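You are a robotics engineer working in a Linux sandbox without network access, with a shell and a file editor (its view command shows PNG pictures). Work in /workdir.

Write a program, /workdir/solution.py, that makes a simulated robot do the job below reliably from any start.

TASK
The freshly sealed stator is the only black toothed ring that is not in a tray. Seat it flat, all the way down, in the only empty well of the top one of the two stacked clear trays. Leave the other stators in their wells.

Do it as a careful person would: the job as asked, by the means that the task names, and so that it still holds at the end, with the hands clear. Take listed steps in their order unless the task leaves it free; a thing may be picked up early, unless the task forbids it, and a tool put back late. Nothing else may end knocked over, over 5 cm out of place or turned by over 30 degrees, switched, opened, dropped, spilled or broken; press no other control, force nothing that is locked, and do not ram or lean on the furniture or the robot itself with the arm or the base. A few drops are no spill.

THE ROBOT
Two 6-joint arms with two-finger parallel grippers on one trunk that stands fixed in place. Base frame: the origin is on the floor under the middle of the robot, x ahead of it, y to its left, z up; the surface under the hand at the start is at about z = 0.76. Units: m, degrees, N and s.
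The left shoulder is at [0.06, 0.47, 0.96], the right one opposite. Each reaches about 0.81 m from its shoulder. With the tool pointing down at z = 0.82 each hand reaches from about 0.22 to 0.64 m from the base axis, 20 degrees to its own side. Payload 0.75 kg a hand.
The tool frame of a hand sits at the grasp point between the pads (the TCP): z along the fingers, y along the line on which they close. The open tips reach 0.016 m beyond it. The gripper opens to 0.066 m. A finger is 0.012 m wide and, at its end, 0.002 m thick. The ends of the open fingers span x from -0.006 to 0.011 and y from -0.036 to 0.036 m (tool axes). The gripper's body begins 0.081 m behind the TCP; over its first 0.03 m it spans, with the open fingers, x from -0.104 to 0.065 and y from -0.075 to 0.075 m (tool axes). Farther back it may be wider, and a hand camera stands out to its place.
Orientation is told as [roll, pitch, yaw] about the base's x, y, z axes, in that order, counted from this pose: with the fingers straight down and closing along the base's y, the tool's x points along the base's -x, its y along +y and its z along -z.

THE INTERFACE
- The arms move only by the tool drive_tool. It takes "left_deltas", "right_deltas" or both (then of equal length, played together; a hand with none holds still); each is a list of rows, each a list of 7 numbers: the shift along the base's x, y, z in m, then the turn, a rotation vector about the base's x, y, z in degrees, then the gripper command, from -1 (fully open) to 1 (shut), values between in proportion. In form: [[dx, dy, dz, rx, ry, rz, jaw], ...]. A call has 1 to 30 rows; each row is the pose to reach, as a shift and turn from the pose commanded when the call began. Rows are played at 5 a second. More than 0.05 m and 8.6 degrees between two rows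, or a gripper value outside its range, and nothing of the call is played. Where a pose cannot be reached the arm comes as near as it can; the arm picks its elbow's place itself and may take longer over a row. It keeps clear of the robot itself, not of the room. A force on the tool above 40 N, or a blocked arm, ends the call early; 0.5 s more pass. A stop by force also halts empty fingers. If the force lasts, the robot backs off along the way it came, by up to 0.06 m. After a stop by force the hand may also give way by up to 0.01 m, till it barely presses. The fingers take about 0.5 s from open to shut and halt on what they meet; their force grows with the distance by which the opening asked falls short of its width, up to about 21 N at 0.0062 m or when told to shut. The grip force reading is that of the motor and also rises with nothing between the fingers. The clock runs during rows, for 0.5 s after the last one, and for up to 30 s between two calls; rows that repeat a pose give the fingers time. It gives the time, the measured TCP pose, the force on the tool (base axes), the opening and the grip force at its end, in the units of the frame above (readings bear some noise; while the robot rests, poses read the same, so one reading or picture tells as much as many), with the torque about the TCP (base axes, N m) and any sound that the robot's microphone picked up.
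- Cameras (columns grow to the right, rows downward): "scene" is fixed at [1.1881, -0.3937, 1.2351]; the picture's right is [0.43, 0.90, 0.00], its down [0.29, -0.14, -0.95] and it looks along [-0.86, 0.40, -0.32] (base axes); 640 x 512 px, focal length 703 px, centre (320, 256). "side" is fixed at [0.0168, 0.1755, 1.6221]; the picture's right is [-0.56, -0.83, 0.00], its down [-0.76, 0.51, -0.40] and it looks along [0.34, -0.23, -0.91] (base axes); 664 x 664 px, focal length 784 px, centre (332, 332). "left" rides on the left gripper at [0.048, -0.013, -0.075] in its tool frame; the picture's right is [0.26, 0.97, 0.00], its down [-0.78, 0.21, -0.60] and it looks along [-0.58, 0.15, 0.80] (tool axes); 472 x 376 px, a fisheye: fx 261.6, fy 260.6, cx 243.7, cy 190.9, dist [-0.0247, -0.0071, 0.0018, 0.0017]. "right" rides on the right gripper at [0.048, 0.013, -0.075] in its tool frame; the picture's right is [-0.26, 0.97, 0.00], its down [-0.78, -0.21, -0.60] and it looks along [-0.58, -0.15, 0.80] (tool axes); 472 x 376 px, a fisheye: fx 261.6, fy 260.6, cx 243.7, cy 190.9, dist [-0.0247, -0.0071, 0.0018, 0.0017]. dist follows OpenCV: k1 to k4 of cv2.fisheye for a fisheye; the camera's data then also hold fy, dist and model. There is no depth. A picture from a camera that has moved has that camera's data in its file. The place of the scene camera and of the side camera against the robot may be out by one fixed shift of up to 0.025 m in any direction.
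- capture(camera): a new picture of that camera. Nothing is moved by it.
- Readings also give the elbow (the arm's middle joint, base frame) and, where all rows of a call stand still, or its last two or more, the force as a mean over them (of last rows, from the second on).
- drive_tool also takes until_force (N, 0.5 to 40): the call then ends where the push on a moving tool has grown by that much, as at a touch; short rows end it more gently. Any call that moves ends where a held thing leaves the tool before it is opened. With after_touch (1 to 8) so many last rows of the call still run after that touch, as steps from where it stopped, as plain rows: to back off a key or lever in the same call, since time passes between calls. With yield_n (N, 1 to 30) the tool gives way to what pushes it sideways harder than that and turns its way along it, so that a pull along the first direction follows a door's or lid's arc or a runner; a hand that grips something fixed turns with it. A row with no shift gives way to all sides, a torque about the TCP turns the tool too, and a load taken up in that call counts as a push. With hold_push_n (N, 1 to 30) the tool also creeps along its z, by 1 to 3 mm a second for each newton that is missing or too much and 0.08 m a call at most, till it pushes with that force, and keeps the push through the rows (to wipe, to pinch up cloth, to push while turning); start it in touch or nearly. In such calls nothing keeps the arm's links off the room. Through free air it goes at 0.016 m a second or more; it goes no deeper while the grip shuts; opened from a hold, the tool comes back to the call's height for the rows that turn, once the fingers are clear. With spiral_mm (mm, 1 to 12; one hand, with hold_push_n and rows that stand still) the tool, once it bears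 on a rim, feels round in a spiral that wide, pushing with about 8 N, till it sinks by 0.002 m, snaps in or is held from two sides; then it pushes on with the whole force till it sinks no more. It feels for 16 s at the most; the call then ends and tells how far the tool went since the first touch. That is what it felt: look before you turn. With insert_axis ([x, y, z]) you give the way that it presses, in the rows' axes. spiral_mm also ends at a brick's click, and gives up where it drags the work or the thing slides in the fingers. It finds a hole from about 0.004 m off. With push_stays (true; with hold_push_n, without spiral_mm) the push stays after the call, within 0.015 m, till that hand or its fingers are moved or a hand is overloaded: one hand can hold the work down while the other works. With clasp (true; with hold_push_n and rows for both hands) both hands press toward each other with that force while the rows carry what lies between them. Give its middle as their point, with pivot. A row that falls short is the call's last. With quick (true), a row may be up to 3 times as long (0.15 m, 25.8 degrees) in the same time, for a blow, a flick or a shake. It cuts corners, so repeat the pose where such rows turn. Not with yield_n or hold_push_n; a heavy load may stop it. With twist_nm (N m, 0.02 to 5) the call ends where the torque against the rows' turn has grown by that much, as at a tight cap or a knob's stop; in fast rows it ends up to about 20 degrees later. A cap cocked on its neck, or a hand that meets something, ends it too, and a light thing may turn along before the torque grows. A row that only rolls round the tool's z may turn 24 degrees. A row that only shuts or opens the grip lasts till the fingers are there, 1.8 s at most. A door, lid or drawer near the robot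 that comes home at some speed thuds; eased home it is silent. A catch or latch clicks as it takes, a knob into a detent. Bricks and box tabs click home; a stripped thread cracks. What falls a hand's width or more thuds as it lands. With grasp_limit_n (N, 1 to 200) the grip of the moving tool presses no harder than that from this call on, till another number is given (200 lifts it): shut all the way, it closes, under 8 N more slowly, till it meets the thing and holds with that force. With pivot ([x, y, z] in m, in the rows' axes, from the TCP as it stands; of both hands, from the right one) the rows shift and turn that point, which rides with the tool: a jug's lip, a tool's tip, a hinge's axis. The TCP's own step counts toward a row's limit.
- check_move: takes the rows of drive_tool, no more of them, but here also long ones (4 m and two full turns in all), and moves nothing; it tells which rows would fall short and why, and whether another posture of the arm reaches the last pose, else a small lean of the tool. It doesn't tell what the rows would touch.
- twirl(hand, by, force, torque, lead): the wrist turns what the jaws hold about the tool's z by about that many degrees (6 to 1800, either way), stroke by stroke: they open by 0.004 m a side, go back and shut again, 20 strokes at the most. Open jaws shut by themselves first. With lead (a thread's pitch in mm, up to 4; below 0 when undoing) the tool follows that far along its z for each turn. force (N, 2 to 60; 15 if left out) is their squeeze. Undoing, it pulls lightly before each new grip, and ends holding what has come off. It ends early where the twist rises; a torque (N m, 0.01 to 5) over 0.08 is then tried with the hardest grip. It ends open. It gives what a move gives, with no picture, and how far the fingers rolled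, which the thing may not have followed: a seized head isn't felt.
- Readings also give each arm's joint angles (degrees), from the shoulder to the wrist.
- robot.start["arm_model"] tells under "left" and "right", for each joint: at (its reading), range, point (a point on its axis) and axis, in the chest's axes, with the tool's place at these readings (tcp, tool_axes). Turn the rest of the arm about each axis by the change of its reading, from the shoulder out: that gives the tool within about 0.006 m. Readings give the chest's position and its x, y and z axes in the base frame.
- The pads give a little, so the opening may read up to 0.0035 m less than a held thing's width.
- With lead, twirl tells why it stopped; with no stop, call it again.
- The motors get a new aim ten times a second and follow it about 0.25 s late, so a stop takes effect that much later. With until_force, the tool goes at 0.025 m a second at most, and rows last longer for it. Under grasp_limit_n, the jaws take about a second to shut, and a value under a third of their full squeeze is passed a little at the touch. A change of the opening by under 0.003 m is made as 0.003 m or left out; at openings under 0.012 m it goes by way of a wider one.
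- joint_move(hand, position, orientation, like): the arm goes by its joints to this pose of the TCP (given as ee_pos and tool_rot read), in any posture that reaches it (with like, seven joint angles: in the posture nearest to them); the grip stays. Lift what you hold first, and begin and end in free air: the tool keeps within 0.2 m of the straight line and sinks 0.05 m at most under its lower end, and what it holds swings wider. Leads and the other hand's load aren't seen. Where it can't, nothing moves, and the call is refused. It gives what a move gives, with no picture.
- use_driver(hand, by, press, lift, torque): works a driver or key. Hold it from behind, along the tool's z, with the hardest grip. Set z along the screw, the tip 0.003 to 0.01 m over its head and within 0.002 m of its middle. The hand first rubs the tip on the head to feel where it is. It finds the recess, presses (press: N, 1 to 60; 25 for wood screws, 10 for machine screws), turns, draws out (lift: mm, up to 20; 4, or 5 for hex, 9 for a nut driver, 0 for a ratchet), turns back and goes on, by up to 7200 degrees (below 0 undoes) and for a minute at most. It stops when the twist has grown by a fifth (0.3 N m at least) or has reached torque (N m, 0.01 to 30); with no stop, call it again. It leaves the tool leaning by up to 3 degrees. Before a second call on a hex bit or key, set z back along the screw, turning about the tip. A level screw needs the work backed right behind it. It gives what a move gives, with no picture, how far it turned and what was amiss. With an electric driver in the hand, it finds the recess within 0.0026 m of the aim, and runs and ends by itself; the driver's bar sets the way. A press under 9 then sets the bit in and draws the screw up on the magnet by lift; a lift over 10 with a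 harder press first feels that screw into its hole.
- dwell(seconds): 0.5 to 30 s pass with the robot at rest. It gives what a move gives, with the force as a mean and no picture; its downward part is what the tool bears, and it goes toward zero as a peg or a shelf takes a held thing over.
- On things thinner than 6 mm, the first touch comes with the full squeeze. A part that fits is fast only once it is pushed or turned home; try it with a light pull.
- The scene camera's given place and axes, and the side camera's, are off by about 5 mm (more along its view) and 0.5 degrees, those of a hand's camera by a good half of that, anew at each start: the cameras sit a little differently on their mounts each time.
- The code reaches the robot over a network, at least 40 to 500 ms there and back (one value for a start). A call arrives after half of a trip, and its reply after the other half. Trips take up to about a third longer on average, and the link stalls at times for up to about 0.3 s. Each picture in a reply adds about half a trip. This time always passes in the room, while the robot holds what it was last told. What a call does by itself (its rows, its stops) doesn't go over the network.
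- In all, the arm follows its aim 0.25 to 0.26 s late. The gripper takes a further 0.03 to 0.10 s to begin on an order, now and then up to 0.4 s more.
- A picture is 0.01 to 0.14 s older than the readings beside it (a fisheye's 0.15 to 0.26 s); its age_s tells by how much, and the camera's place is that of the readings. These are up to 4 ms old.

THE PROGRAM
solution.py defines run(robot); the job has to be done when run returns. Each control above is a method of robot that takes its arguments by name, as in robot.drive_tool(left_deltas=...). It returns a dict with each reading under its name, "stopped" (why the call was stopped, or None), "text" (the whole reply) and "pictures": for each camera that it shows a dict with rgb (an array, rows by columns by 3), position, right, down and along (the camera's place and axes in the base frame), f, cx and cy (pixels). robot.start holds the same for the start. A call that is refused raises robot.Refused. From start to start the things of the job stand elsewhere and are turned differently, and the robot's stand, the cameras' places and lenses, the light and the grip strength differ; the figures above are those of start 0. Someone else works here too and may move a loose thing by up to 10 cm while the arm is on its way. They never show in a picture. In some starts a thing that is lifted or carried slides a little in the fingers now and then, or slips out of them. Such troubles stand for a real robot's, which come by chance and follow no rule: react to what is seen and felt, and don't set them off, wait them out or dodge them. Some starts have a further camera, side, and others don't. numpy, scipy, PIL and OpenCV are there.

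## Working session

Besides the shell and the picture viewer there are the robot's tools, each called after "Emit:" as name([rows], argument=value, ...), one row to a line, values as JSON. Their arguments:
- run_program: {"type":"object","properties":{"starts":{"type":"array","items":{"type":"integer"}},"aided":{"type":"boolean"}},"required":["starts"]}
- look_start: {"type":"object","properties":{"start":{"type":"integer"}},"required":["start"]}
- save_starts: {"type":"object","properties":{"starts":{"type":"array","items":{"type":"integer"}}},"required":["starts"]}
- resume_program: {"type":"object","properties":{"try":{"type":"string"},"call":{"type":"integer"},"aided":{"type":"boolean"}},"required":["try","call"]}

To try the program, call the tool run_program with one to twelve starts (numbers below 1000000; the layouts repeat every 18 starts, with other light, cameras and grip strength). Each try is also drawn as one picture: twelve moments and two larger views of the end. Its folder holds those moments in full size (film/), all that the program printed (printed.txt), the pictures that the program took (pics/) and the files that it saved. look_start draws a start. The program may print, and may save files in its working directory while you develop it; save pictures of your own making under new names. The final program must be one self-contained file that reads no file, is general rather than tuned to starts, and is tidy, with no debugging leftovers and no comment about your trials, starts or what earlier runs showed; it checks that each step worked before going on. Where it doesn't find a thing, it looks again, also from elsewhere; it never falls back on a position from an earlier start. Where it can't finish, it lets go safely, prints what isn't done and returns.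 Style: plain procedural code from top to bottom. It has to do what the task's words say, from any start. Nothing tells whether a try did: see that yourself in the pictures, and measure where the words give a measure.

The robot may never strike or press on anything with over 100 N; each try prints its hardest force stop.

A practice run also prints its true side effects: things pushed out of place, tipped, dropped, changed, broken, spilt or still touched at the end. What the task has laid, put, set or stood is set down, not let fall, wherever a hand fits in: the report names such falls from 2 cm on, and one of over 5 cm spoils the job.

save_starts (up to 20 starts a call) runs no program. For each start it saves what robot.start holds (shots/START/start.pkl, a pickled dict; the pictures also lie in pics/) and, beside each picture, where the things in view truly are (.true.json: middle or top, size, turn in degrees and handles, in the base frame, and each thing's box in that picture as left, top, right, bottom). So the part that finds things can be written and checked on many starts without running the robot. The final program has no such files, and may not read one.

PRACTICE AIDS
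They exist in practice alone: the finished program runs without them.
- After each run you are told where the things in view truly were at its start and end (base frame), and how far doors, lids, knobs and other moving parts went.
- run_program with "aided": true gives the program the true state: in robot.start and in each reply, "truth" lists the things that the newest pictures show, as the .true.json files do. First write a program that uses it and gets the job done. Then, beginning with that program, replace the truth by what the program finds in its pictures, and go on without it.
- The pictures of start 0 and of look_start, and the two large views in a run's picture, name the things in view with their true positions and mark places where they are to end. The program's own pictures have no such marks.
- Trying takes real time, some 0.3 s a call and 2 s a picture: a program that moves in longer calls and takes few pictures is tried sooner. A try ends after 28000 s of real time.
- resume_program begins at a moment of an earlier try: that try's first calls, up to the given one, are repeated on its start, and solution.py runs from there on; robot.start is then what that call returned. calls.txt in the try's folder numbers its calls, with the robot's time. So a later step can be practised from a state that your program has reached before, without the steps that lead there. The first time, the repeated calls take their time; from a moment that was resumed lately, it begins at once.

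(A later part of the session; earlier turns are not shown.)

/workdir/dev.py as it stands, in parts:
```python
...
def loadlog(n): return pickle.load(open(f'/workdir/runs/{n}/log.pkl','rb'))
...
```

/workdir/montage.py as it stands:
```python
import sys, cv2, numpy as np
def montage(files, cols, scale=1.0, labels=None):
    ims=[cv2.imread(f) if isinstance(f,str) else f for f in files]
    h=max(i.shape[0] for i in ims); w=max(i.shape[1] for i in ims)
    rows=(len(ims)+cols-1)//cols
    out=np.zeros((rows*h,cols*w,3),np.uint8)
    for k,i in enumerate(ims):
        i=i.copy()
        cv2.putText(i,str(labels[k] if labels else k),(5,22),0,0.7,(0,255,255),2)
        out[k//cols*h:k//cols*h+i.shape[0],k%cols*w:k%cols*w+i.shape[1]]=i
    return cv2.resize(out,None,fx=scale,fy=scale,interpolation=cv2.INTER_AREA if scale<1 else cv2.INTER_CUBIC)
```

```bash
cd /workdir; grep -v "^     track" runs/019_start100/trace.txt | cut -c1-190 | sed -n 1,200p | grep -v "read_tray\|plan_grip -> None" | sed -n 1,150p
```

```text
    #0 look right find_tray TRUTH [0.374, 0.058, 0.773] yaw -111.0 tilt 0
      t6 left to [0.27 0.3  1.  ] rot [-0.8, -0.2, -0.1] err [ 0.5 -0.9 -6.4] [0.8 0.2 0.1] F [7.9, -8.2, 3.5] reach 0.361 
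      t7 right to [ 0.32 -0.14  1.04] rot [-0.4, 0.3, 0.1] err [ 0.1 -1.   3.9] [ 0.4 -0.3 -0.1] F [-9.8, -13.2, -8.0] reach 0.505 
    #1 look right find_tray TRUTH [0.374, 0.058, 0.773] yaw -111.0 tilt 0
  find_tray -> tray([ 0.3929 -0.0861  0.8004] steps [[0.1075, 0.0093], [-0.01, 0.116]] cells 12 n[0. 0.]) 
      t12 right to [ 0.3229 -0.1061  1.0204] rot [-2.3, -2.3, -0.2] err [-0.7  0.2  0.1] [-0.1  0.1  0.2] F [-10.9, -16.1, -6.6] reach 0.519 
    #2 look right overlook TRUTH [0.374, 0.058, 0.773] yaw -111.0 tilt 0
  overlook -> view 
  sealed_in -> fit([0.3478 0.075  0.7793] n[ 1.  -3.6] yaw -105 s0.88 c1.00) 
  find_sealed -> fit([0.3478 0.075  0.7793] n[ 1.  -3.6] yaw -105 s0.88 c1.00) 
  is_seated -> False off [-43.3 160.7 -18.8]
  plan_grip -> grip([18.  17.4 12. ] lean 20) 
  choose_hand -> [right, 0.548] 
  plan_grip -> grip([18.  17.4 12. ] lean 20) 
      t21 right to [0.3432 0.0387 0.8956] rot [1.0, -24.0, 28.5] err [-0.5  3.2  4.1] [-1.8  0.4  1. ] F [-8.4, -18.3, 1.4] reach 0.530 
    #3 look right pick_up TRUTH [0.374, 0.058, 0.773] yaw -111.0 tilt 0
  plan_grip -> grip([-0.4 25.  12. ] lean 20) 
      t25 right to [0.339  0.0702 0.876 ] rot [-3.6, -24.3, 75.7] err [ 0.2 -0.8 -0.1] [-3.4 -0.5 -0.1] F [-11.4, -20.5, -0.9] reach 0.542 
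      t26 right to [0.339  0.0702 0.876 ] rot [-5.1, -20.8, 76.3] err [0.1 0.4 0.4] [ 0.3  0.  -0.3] F [-10.0, -21.8, -1.6] reach 0.542 
      t29 right to [0.3397 0.0718 0.8411] rot [-4.7, -21.2, 75.7] err [-0.1  1.6 -0. ] [-0.1 -0.3  0.2] F [2.3, 5.3, 6.0] reach 0.538 
    #4 look right pinch TRUTH [0.374, 0.058, 0.773] yaw -111.0 tilt 0
  glint -> 0.010786844754421609 
      t31 right to [0.3448 0.0719 0.8117] rot [-5.6, -22.4, 76.4] err [-0.3  0.4 -0.3] [ 0.2  0.2 -0.2] F [1.7, 5.0, 4.6] reach 0.533 
    #5 look right pinch TRUTH [0.316, 0.083, 0.773] yaw -113.0 tilt 0
  pinch -> None 
  pick_up -> None 
      t34 right to [0.3451 0.0715 0.885 ] rot [-5.5, -22.5, 76.1] err [-1.1 -2.2  3.1] [-0.1 -0.1  0.3] F [-2.3, -2.8, -8.0] reach 0.543 
      t38 right to [ 0.32 -0.14  1.04] rot [-6.7, 0.2, 2.0] err [ -2.7  -7.2 -17. ] [ 4.  -3.7 -2.2] F [-2.0, -3.0, -9.5] reach 0.505 
      t39 right to [ 0.32 -0.14  1.04] rot [-3.0, -4.1, -0.7] err [-0.5  1.6  0.2] [0.4 0.4 0.8] F [11.5, 15.7, 6.5] reach 0.505 
      t42 right to [ 0.3211 -0.1057  1.0181] rot [-2.6, -3.5, 0.5] err [ 2.1 -1.2  2.9] [-0.1 -0.1 -0.4] F [-10.6, -14.9, -6.3] reach 0.517 
    #6 look right overlook TRUTH [0.316, 0.083, 0.773] yaw -113.0 tilt 0
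  overlook -> view 
  sealed_in -> fit([0.2888 0.0902 0.7776] n[ 1.7 -2.8] yaw -107 s0.88 c0.89) 
  find_sealed -> fit([0.2888 0.0902 0.7776] n[ 1.7 -2.8] yaw -107 s0.88 c0.89) 
  is_seated -> False off [-102.7  178.3  -20.3]
  plan_grip -> grip([18.  17.4 12. ] lean 20) 
  choose_hand -> [right, 0.548] 
  plan_grip -> grip([18.  17.4 12. ] lean 20) 
      t51 right to [0.2842 0.055  0.8945] rot [1.3, -22.7, 27.3] err [-1.9  2.6  4.3] [-1.3  0.3  0.5] F [-6.4, -19.3, 0.6] reach 0.527 
    #7 look right pick_up TRUTH [0.316, 0.083, 0.773] yaw -113.0 tilt 0
  plan_grip -> grip([-18.  -17.4  12. ] lean 20) 
      t53 right to [0.3154 0.0654 0.8746] rot [-2.0, -24.0, 28.3] err [-1.4  1.2  0.1] [ 0.1 -0.2  0.1] F [-7.2, -22.2, -2.0] reach 0.542 
      t56 right to [0.3162 0.0667 0.8397] rot [-1.5, -24.4, 28.3] err [3.  0.  0.9] [-0.5 -0.  -0. ] F [2.8, 5.6, 5.3] reach 0.538 
      t58 right to [0.3162 0.0667 0.8397] rot [-2.3, -24.2, 28.6] err [-0.7 -0.6  0.1] [ 0.3  0.1 -0. ] F [-8.6, -22.3, -0.5] reach 0.538 
    #8 look right pinch TRUTH [0.316, 0.083, 0.773] yaw -113.0 tilt 0
  glint -> 0.011810007565228767 
      t60 right to [0.3192 0.0646 0.8126] rot [-1.9, -23.1, 28.2] err [-0.7 -0.4 -0. ] [-0.2 -0.4  0.3] F [0.1, 5.8, 6.6] reach 0.537 
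    #9 look right pinch TRUTH [0.316, 0.083, 0.773] yaw -113.0 tilt 0
      t62 right to [0.3189 0.0644 0.7837] rot [-2.7, -23.6, 29.1] err [ 0.8  0.3 -2. ] [-0.3  0.4 -0.3] F [1.0, 0.7, 6.5] reach 0.537 
    #10 look right pinch TRUTH [0.316, 0.083, 0.773] yaw -113.0 tilt 0
    #11 look right held_stator TRUTH [0.313, 0.082, 0.773] yaw -107.0 tilt 0
  held_stator -> view held([ 6.4 25.6 12.8] n[-20.   -0.1]) at [0.3049 0.0867 0.7718] gap 0.0277
  pinch -> held([ 6.4 25.6 12.8] n[-20.   -0.1]) 
  pick_up -> held([ 6.4 25.6 12.8] n[-20.   -0.1]) 
STOP t68 in drive/move at [0.3187, 0.0653, 0.8694] F [-3.5, -10.8, -1.5]: stopped in row 7 (right hand): the held thing left the tool; the commanded 
      t68 right to [0.3185 0.065  0.8722] rot [-3.6, -21.6, 29.6] err [-0.2 -0.3  2.8] [ 0.3 -0.3 -0.1] F [-3.5, -10.8, -1.5] reach 0.550 stop
  held_stator -> None held([ 6.4 25.6 12.8] n[-20.   -0.1]) at [0.3051 0.087  0.855 ] gap 0.0
  put_in_well -> True 
      t72 right to [0.3187 0.0653 0.9146] rot [-3.9, -21.3, 29.6] err [-0.4 -1.2  5.5] [ 0.4 -0.1  0.1] F [0.1, 0.0, -7.6] reach 0.561 
      t75 right to [ 0.32 -0.14  1.04] rot [-3.2, -2.5, 0.4] err [ -2.2  -4.1 -12.4] [ 1.4 -0.8 -0.3] F [8.3, 10.8, 0.8] reach 0.505 
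      t78 right to [ 0.3215 -0.1081  1.0179] rot [-1.8, -3.5, 0.2] err [ 1.4 -1.9  2.8] [ 0.   0.2 -0.1] F [3.4, 2.9, 7.2] reach 0.516 
    #12 look right overlook TRUTH [0.365, 0.058, 0.773] yaw -98.0 tilt 0
  overlook -> view 
  sealed_in -> fit([0.347  0.0671 0.7737] n[-1.6 -2.3] yaw -92 s0.88 c1.00) 
  find_sealed -> fit([0.347  0.0671 0.7737] n[-1.6 -2.3] yaw -92 s0.88 c1.00) 
  is_seated -> False off [-49.9 156.9 -27.5]
  plan_grip -> grip([18.  17.4 12. ] lean 20) 
  choose_hand -> [right, 0.548] 
  plan_grip -> grip([18.  17.4 12. ] lean 20) 
      t86 right to [0.3468 0.0318 0.8907] rot [-0.7, -24.0, 43.0] err [-1.3  2.4  1.2] [-1.1  0.1  0.2] F [-8.4, -17.9, 0.5] reach 0.517 
    #13 look right pick_up TRUTH [0.365, 0.058, 0.773] yaw -98.0 tilt 0
  plan_grip -> grip([-18.  -17.4  12. ] lean 20) 
      t89 right to [0.3722 0.0422 0.8758] rot [-2.5, -23.7, 43.4] err [-0.7  0.5  0. ] [-0.3 -0.3  0.2] F [-12.3, -20.8, -1.3] reach 0.535 
      t92 right to [0.374  0.0432 0.8409] rot [-2.8, -23.6, 44.0] err [2.7 0.7 0.3] [-0.1 -0.2 -0.3] F [2.7, 6.0, 5.5] reach 0.531 
    #14 look right pinch TRUTH [0.365, 0.058, 0.773] yaw -98.0 tilt 0
  glint -> 0.012019593659050422 
      t94 right to [0.3749 0.0415 0.8128] rot [-2.8, -23.0, 43.6] err [-2.6 -0.   0.2] [-0.2  0.2  0.1] F [-10.7, -19.6, 3.5] reach 0.530 
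    #15 look right pinch TRUTH [0.365, 0.058, 0.773] yaw -98.0 tilt 0
      t96 right to [0.3754 0.0414 0.7843] rot [-3.1, -22.8, 43.9] err [ 1.4 -1.1 -0.6] [ 0.  -0.1  0. ] F [4.2, 4.7, 6.6] reach 0.529 
    #16 look right pinch TRUTH [0.365, 0.058, 0.773] yaw -98.0 tilt 0
    #17 look right held_stator TRUTH [0.362, 0.058, 0.773] yaw -95.0 tilt 1
  held_stator -> view held([ 5.4 25.7 11.7] n[-18.3  -0.7]) at [0.3563 0.0614 0.7716] gap 0.0281
  pinch -> held([ 5.4 25.7 11.7] n[-18.3  -0.7]) 
  pick_up -> held([ 5.4 25.7 11.7] n[-18.3  -0.7]) 
      t102 right to [0.3747 0.0436 0.8744] rot [-3.0, -17.5, 44.0] err [0.8 1.7 9.2] [ 1.  -0.9 -0.4] F [-1.8, -2.6, -11.4] reach 0.553 
      t103 right to [0.3747 0.0436 0.8744] rot [-2.9, -18.7, 43.5] err [ 0.2 -1.   0.6] [ 0.1 -0.1  0.1] F [13.8, 25.2, -3.9] reach 0.553 
    #18 look right held_stator TRUTH [0.362, 0.06, 0.862] yaw -95.0 tilt 1
  held_stator -> view held([ 4.5 26.4 10.2] n[-13.2  -3.8]) at [0.356  0.0632 0.8624] gap 0.0274
STOP t106 in drive/move at [0.4099, -0.0468, 0.886] F [4.3, 4.2, 2.2]: stopped in row 9 (right hand): the held thing left the tool; the commanded 
      t106 right to [ 0.4214 -0.0822  0.8739] rot [-2.9, -16.9, 87.6] err [ 11.5 -35.4 -12.1] [-4.5 -3.3 16. ] F [4.3, 4.2, 2.2] reach 0.506 stop
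  held_stator -> None held([ 4.5 26.4 10.2] n[-13.2  -3.8]) at [ 0.3837 -0.0464  0.8745] gap 0.0
  put_in_well -> True 
      t110 right to [ 0.41   -0.0468  0.931 ] rot [-2.6, -16.5, 87.7] err [-0.3 -0.6  3.8] [ 0.4 -0.3 -0.2] F [-1.5, -2.6, -9.0] reach 0.524 
      t115 right to [ 0.32 -0.14  1.04] rot [-5.7, 0.2, 1.1] err [ -3.9  -6.4 -10.2] [ 4.6 -1.9 -1.2] F [-0.6, -1.5, -8.3] reach 0.505 
      t116 right to [ 0.32 -0.14  1.04] rot [-1.1, -1.7, -0.3] err [ 0.4  2.3 -0.7] [-0.  -0.   0.4] F [11.5, 16.2, 6.9] reach 0.505 
      t119 right to [ 0.3269 -0.1099  1.0212] rot [-1.5, -1.7, 0.5] err [ 0.4 -1.1  3.4] [ 0.4 -0.  -0.4] F [-8.0, -13.0, -4.6] reach 0.519 
    #19 look right overlook TRUTH [0.543, 0.082, 0.773] yaw 104.0 tilt 0
  overlook -> view 
  sealed_in -> None 
    #20 look left find_sealed TRUTH [0.543, 0.082, 0.773] yaw 104.0 tilt 0
  sealed_in -> None 
    #21 look scene find_sealed TRUTH [0.543, 0.082, 0.773] yaw 104.0 tilt 0
  sealed_in -> None 
    #22 look side find_sealed TRUTH [0.543, 0.082, 0.773] yaw 104.0 tilt 0
  sealed_in -> fit([0.5469 0.0706 0.7601] n[-4.1 -1.5] yaw 105 s0.87 c1.00) 
  find_sealed -> fit([0.5469 0.0706 0.7601] n[-4.1 -1.5] yaw 105 s0.87 c1.00) 
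  is_seated -> False off [153.2 160.4 -39.8]
  plan_grip -> grip([ 18.  -17.4  12. ] lean 20) 
  choose_hand -> [left, 0.585] 
      t132 right to [ 0.27 -0.3   1.  ] rot [-0.3, -3.3, -0.2] err [ 3.1 -0.1 -5.3] [-0.9  0.7  0.3] F [8.9, 9.1, 5.0] reach 0.361 
  plan_grip -> grip([ 18.  -17.4  12. ] lean 20) 
      t136 left to [0.5367 0.1011 0.8852] rot [4.2, -20.8, -32.0] err [ 3.  -1.5 22.6] [-1.5 -1.3 -0. ] F [-13.5, 12.2, 1.7] reach 0.539 
      t137 left to [0.5367 0.1011 0.8852] rot [3.4, -22.4, -31.7] err [-1.1  0.7  1.6] [-0.  -0.4 -0. ] F [-0.4, 0.7, -7.5] reach 0.539 
    #23 look left pick_up TRUTH [0.543, 0.082, 0.773] yaw 104.0 tilt 0
  plan_grip -> grip([-25.   -0.4  12. ] lean 20) 
      t142 left to [0.5561 0.1128 0.832 ] rot [0.4, -18.6, -27.8] err [ 4.9 -2.   3.3] [-0.3 -0.2  0. ] F [-16.8, 12.1, 1.6] reach 0.551 
      t143 left to [0.5561 0.1128 0.832 ] rot [0.3, -19.0, -27.7] err [ 0.4  0.3 -0.4] [-0.   0.1 -0.1] F [-17.2, 12.2, 1.7] reach 0.551 
    #24 look left pinch TRUTH [0.543, 0.082, 0.773] yaw 104.0 tilt 0
  glint -> 0.010340104302996492 
      t145 left to [0.5578 0.1116 0.8069] rot [-0.2, -18.9, -27.1] err [-1.4  0.6 -0.3] [ 0.5  0.2 -0.3] F [-17.3, 12.2, 3.4] reach 0.552 
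    #25 look left pinch TRUTH [0.543, 0.082, 0.773] yaw 104.0 tilt 0
      t147 left to [0.558  0.1114 0.7787] rot [0.3, -18.8, -27.6] err [ 0.7  0.7 -2.7] [-0.4 -0.1  0.2] F [-0.4, 0.8, 8.0] reach 0.549 
    #26 look left pinch TRUTH [0.543, 0.082, 0.773] yaw 104.0 tilt 0
      t149 left to [0.5597 0.1116 0.7781] rot [0.1, -20.3, -26.6] err [-0.5 -1.6  1.6] [ 0.2  0.1 -0.5] F [18.4, -14.9, -5.2] reach 0.547 
    #27 look left pinch TRUTH [0.543, 0.082, 0.773] yaw 105.0 tilt 0
    #28 look left held_stator TRUTH [0.543, 0.086, 0.773] yaw 103.0 tilt 0
  held_stator -> view held([  3.7 -25.2   9.4] n[-17.5   1.9]) at [0.5485 0.0914 0.7666] gap 0.0289
  pinch -> held([  3.7 -25.2   9.4] n[-17.5   1.9]) 
  pick_up -> held([  3.7 -25.2   9.4] n[-17.5   1.9]) 
  spot_beside -> [0.2724 0.045  0.773 ] 
      t154 left to [0.5602 0.1134 0.8239] rot [2.2, -16.5, -28.2] err [ 2.   0.2 11. ] [-0.6 -0.8  0.9] F [-0.6, 0.1, -9.9] reach 0.559 
      t155 left to [0.5602 0.1134 0.8239] rot [2.3, -16.7, -26.9] err [ 0.1 -1.8  2.5] [-0.6 -0.6 -0.4] F [5.3, -4.1, -10.0] reach 0.559 
    #29 look left held_stator TRUTH [0.543, 0.087, 0.815] yaw 105.0 tilt 6
  held_stator -> view held([  4.  -25.9   9. ] n[-12.2   1.5]) at [0.5477 0.0929 0.8106] gap 0.0277
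      t160 left to [0.2857 0.0669 0.8233] rot [2.2, -14.1, -27.1] err [ -4.1   1.3 -16.7] [ 0.2  2.  -0.1] F [8.1, -13.6, -8.7] reach 0.434 
      t162 left to [0.2857 0.0669 0.8233] rot [1.5, -12.0, -27.1] err [-0.7 -1.1 -0.2] [-0.1 -0.2  0. ] F [-1.2, 0.0, 1.5] reach 0.434 
    #30 look left held_stator TRUTH [0.264, 0.037, 0.817] yaw 104.0 tilt 1
  held_stator -> view held([  4.2 -25.7  10.3] n[-10.6   1. ]) at [0.2732 0.0462 0.8119] gap 0.0277
      t164 left to [0.2859 0.0667 0.7963] rot [0.9, -11.0, -27.1] err [-0.3  1.2 -0.9] [0.3 0.3 0.1] F [-6.6, 10.7, 2.2] reach 0.435 
      t166 left to [0.2859 0.0667 0.7793] rot [1.1, -10.5, -26.8] err [ 0.5 -1.  -0.4] [-0.1 -0.1 -0.2] F [0.7, -3.9, 4.2] reach 0.434 
      t167 left to [0.2859 0.0667 0.7733] rot [0.8, -11.1, -26.9] err [-1.5  2.8 -5. ] [ 0.4  0.3 -0. ] F [-6.4, 13.4, 10.4] reach 0.434 
  lower -> None 
      t172 left to [0.2883 0.0616 0.8234] rot [0.7, -11.0, -26.7] err [ 0.8  1.1 -2. ] [-0.4 -0.2 -0.3] F [0.0, 1.1, -8.1] reach 0.440 
      t174 left to [0.2875 0.0605 0.885 ] rot [0.7, -11.0, -26.8] err [-1.   2.4 -0.7] [0.  0.  0.1] F [0.0, 0.5, -8.5] reach 0.455 
      t177 left to [0.32 0.14 1.04] rot [0.3, -1.1, 0.4] err [-4.5  6.  -3.1] [-0.3  1.1 -0.4] F [-0.5, 0.8, -7.3] reach 0.505 
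      t182 left to [0.27 0.3  1.  ] rot [-0.8, 0.0, -0.1] err [ 1.9 -2.8 -6.1] [ 0.8 -0.   0.1] F [7.7, -7.2, 3.8] reach 0.361 
      t184 right to [ 0.3237 -0.1097  1.0199] rot [-2.4, -1.4, 0.1] err [ 0.  -1.8 13.5] [ 1.2 -1.2 -0.1] F [-11.1, -15.8, -7.1] reach 0.517 
    #31 look right overlook TRUTH [0.265, 0.03, 0.773] yaw 104.0 tilt 0
  overlook -> view 
  sealed_in -> None 
```

View /workdir/runs/019_start100/film.png

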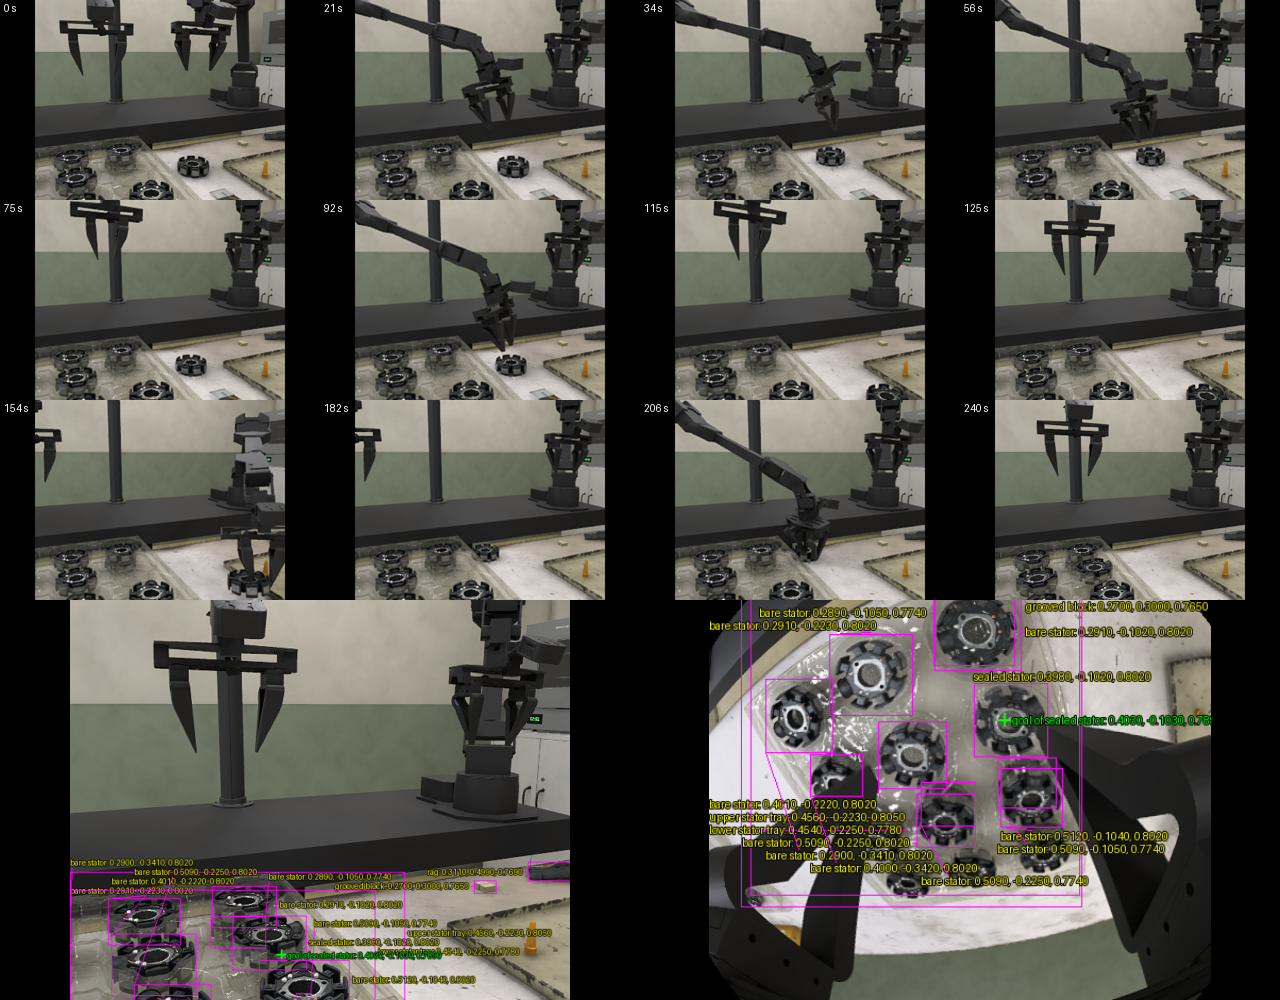

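```bash
cd /workdir; python - <<'EOF'
from dev import *
L=loadlog('019_start100')
for i,e in enumerate(L):
    t=[t for t in e['truth'] or [] if 'tube' in t['name']]
    if t: print(i,e['cam'],e['tag'],e['S']['time'],t[0]['centre'],t[0]['yaw'],t[0].get('size'))
ims=[np.ascontiguousarray(L[i]['pic']['rgb'][:,:,::-1]) for i in (22,23,27)]
ims=[cv2.resize(im,(520,int(520*im.shape[0]/im.shape[1])))[:414] for im in ims]
cv2.imwrite('tmp/m.png',np.hstack(ims))
EOF
cat a17.py; python a17.py 008 | tail -50
```

```text
3 right pick_up 21.3 [0.562, 0.06, 0.77] 0.0 [0.025, 0.038, 0.171]
4 right pinch 29.4 [0.562, 0.06, 0.77] 0.0 [0.025, 0.038, 0.171]
5 right pinch 31.4 [0.562, 0.06, 0.77] 0.0 [0.025, 0.038, 0.171]
7 right pick_up 50.6 [0.562, 0.06, 0.77] 0.0 [0.025, 0.038, 0.171]
8 right pinch 57.6 [0.562, 0.06, 0.77] 0.0 [0.025, 0.038, 0.171]
9 right pinch 59.7 [0.562, 0.06, 0.77] 0.0 [0.025, 0.038, 0.171]
10 right pinch 62.0 [0.562, 0.06, 0.77] 0.0 [0.025, 0.038, 0.171]
11 right held_stator 64.4 [0.562, 0.06, 0.77] 0.0 [0.025, 0.038, 0.171]
13 right pick_up 86.5 [0.562, 0.06, 0.77] 0.0 [0.025, 0.038, 0.171]
14 right pinch 92.1 [0.562, 0.06, 0.77] 0.0 [0.025, 0.038, 0.171]
15 right pinch 94.1 [0.562, 0.06, 0.77] 0.0 [0.025, 0.038, 0.171]
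16 right pinch 96.5 [0.562, 0.06, 0.77] 0.0 [0.025, 0.038, 0.171]
17 right held_stator 99.1 [0.562, 0.06, 0.77] 0.0 [0.025, 0.038, 0.171]
18 right held_stator 103.0 [0.562, 0.06, 0.77] 0.0 [0.025, 0.038, 0.171]
23 left pick_up 137.2 [0.571, -0.016, 0.77] -1.0 [0.025, 0.038, 0.171]
24 left pinch 142.7 [0.571, -0.016, 0.77] -1.0 [0.025, 0.038, 0.171]
25 left pinch 144.7 [0.571, -0.016, 0.77] -1.0 [0.025, 0.038, 0.171]
26 left pinch 147.1 [0.571, -0.016, 0.77] -1.0 [0.025, 0.038, 0.171]
27 left pinch 148.8 [0.571, -0.016, 0.77] -1.0 [0.025, 0.038, 0.171]
28 left held_stator 151.2 [0.571, -0.016, 0.77] -1.0 [0.025, 0.038, 0.171]
29 left held_stator 155.0 [0.571, -0.016, 0.77] -1.0 [0.025, 0.038, 0.171]
33 right pick_up 194.4 [0.571, -0.016, 0.77] -1.0 [0.025, 0.038, 0.171]
34 right pinch 201.1 [0.571, -0.016, 0.77] -1.0 [0.025, 0.038, 0.171]
35 right pinch 203.1 [0.571, -0.016, 0.77] -1.0 [0.025, 0.038, 0.171]
36 right pinch 205.5 [0.571, -0.016, 0.77] -1.0 [0.025, 0.038, 0.171]
37 right held_stator 208.0 [0.571, -0.016, 0.77] -1.0 [0.025, 0.038, 0.171]
38 right held_stator 211.0 [0.571, -0.016, 0.77] -1.0 [0.025, 0.038, 0.171]
39 right held_stator 215.2 [0.571, -0.016, 0.77] -1.0 [0.025, 0.038, 0.171]
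40 right held_stator 218.1 [0.571, -0.016, 0.77] -1.0 [0.025, 0.038, 0.171]
41 right held_stator 224.2 [0.571, -0.016, 0.77] -1.0 [0.025, 0.038, 0.171]
import glob,re,sys
n=0
for d in sorted(glob.glob('runs/0*/trace.txt')):
    if d[5:8]<sys.argv[1]: continue
    L=open(d).read().splitlines(); last=None; pend=None; held=None
    for l in L:
        m=re.search(r'TRUTH (\[.*?\]) yaw \S+ tilt (\d+)',l)
        if m:
            cur=(eval(m.group(1)),int(m.group(2)))
            if pend and 'held_stator' not in l:
                print(d[5:-10],'slip at',pend,'from',last,'to',cur,held,'FLIP' if abs(cur[1]-last[1])>60 else ''); pend=None; n+=1
            if not pend: last=cur
        m=re.search(r'pick_up -> held.*(n\[.*?\])',l)
        if m: held=m.group(1)
        if 'left the tool' in l or ('held_stator -> None' in l and not pend and held): pend=(re.search(r'at (\[.*?\])',l) or [0,'?'])[1]
print(n)
008_start4 slip at ? from ([0.328, 0.078, 0.773], 0) to ([0.332, 0.086, 0.773], 0) n[-19.9  -0.2] 
009_start3 slip at ? from ([0.299, 0.078, 0.773], 0) to ([0.299, 0.066, 0.773], 0) n[-20.   -1.4] 
009_start3 slip at ? from ([0.297, 0.067, 0.773], 1) to ([0.303, 0.071, 0.773], 0) n[-12.6  -1.6] 
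011_start1 slip at ? from ([0.295, 0.05, 0.773], 0) to ([0.296, 0.041, 0.773], 0) n[-11.9  -0.5] 
011_start6 slip at ? from ([0.332, 0.077, 0.775], 3) to ([0.37, 0.065, 0.773], 0) n[-12.2   0.1] 
011_start6 slip at ? from ([0.347, 0.041, 0.774], 2) to ([0.346, 0.041, 0.773], 0) n[-13.8   0.3] 
012_start3 slip at [0.2971, 0.1079, 0.8724] from ([0.299, 0.082, 0.773], 0) to ([0.288, 0.108, 0.773], 0) n[-3.5 -1.9] 
012_start3 slip at [0.3591, 0.0473, 0.8705] from ([0.348, 0.047, 0.773], 0) to ([0.392, 0.057, 0.773], 0) n[-17.9  -0.9] 
012_start6 slip at [0.3404, 0.0966, 0.8412] from ([0.334, 0.074, 0.773], 0) to ([0.331, 0.075, 0.773], 0) n[0.8 1.3] 
012_start6 slip at [0.3558, 0.0695, 0.8582] from ([0.344, 0.046, 0.773], 0) to ([0.343, 0.065, 0.773], 0) n[-1.3 -0.3] 
013_start0 slip at [0.2877, 0.0832, 0.8789] from ([0.266, 0.091, 0.773], 0) to ([0.387, 0.074, 0.773], 0) n[-18.9  -0.5] 
013_start1 slip at [0.3185, 0.0403, 0.845] from ([0.294, 0.051, 0.773], 0) to ([0.293, 0.049, 0.773], 0) n[-12.2   0.7] 
013_start10 slip at [0.3466, -0.0595, 0.8763] from ([0.268, 0.027, 0.858], 178) to ([0.353, 0.052, 0.773], 0) n[-11.5   0.1] FLIP
013_start17 slip at [0.2958, 0.0698, 0.8702] from ([0.285, 0.085, 0.773], 0) to ([0.339, 0.031, 0.773], 0) n[-15.3  -0.4] 
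014_start0 slip at [0.3621, 0.1039, 0.8792] from ([0.367, 0.088, 0.773], 180) to ([0.36, 0.133, 0.78], 168) n[0.9 0.5] 
014_start0 slip at [0.3049, 0.096, 0.8272] from ([0.358, 0.128, 0.806], 177) to ([0.334, 0.141, 0.773], 180) n[-1.5 -1. ] 
014_start0 slip at [0.3447, 0.1541, 0.8247] from ([0.334, 0.142, 0.773], 179) to ([0.337, 0.151, 0.773], 180) n[ 0.4 -0. ] 
014_start0 slip at [0.3234, 0.0558, 0.87] from ([0.301, 0.059, 0.773], 180) to ([0.316, 0.076, 0.773], 180) n[-13.6  -0.3] 
014_start1 slip at [0.3159, 0.0386, 0.8676] from ([0.291, 0.051, 0.773], 0) to ([0.302, 0.049, 0.773], 0) n[-15.4  -0.5] 
014_start1 slip at [0.3573, 0.15, 0.8264] from ([0.36, 0.126, 0.773], 1) to ([0.352, 0.13, 0.773], 0) n[ 0.  -0.1] 
014_start10 slip at [0.4346, 0.112, 0.8573] from ([0.416, 0.084, 0.773], 180) to ([0.413, 0.097, 0.773], 180) n[1.6 0.2] 
014_start10 slip at [0.2961, 0.0398, 0.8821] from ([0.278, 0.045, 0.774], 178) to ([0.304, 0.045, 0.773], 180) n[-9.2 -0.8] 
014_start10 slip at [0.3241, 0.0381, 0.8453] from ([0.303, 0.041, 0.773], 180) to ([0.302, 0.039, 0.773], 180) n[-13.4  -0.7] 
014_start10 slip at [0.3218, 0.035, 0.8799] from ([0.301, 0.036, 0.774], 178) to ([0.358, 0.021, 0.773], 180) n[-9.3 -0.9] 
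014_start10 slip at [0.3321, 0.0255, 0.8592] from ([0.359, 0.018, 0.773], 180) to ([0.338, 0.03, 0.773], 180) n[-10.   -0.5] 
015_start7 slip at [0.3227, 0.0623, 0.8696] from ([0.343, 0.053, 0.773], 180) to ([0.323, 0.075, 0.773], 180) n[-13.5   0.4] 
015_start7 slip at [0.3263, 0.0461, 0.8772] from ([0.322, 0.074, 0.773], 180) to ([0.327, 0.043, 0.773], 180) n[-19.6   0.5] 
017_start28 slip at [0.3635, 0.0497, 0.8825] from ([0.353, 0.066, 0.774], 179) to ([0.439, 0.025, 0.773], 180) n[-19.3   0.2] 
017_start28 slip at [0.4652, 0.0407, 0.8811] from ([0.437, 0.028, 0.773], 179) to ([0.501, 0.005, 0.773], 180) n[-19.8  -0.4] 
018_start10 slip at [0.3508, 0.007, 0.8819] from ([0.376, 0.058, 0.86], 3) to ([0.33, 0.071, 0.773], 0) n[-19.5   0.9] 
018_start10 slip at [0.4109, 0.0944, 0.8505] from ([0.405, 0.06, 0.773], 179) to ([0.401, 0.062, 0.773], 180) n[ 0.4 -0.7] 
018_start17 slip at [0.3144, 0.0422, 0.8697] from ([0.289, 0.043, 0.773], 0) to ([0.301, 0.041, 0.773], 0) n[-10.1  -0.1] 
019_start100 slip at [0.3187, 0.0653, 0.8694] from ([0.313, 0.082, 0.773], 0) to ([0.365, 0.058, 0.773], 0) n[-20.   -0.1] 
019_start100 slip at [0.4099, -0.0468, 0.886] from ([0.362, 0.06, 0.862], 1) to ([0.543, 0.082, 0.773], 0) n[-18.3  -0.7] 
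019_start101 slip at [0.2913, 0.0659, 0.8222] from ([0.276, 0.115, 0.813], 2) to ([0.274, 0.077, 0.773], 0) n[-0.3  0. ] 
019_start111 slip at [0.2976, 0.1106, 0.8225] from ([0.301, 0.08, 0.773], 0) to ([0.293, 0.083, 0.773], 0) n[-3.7 -1.9] 
36
```

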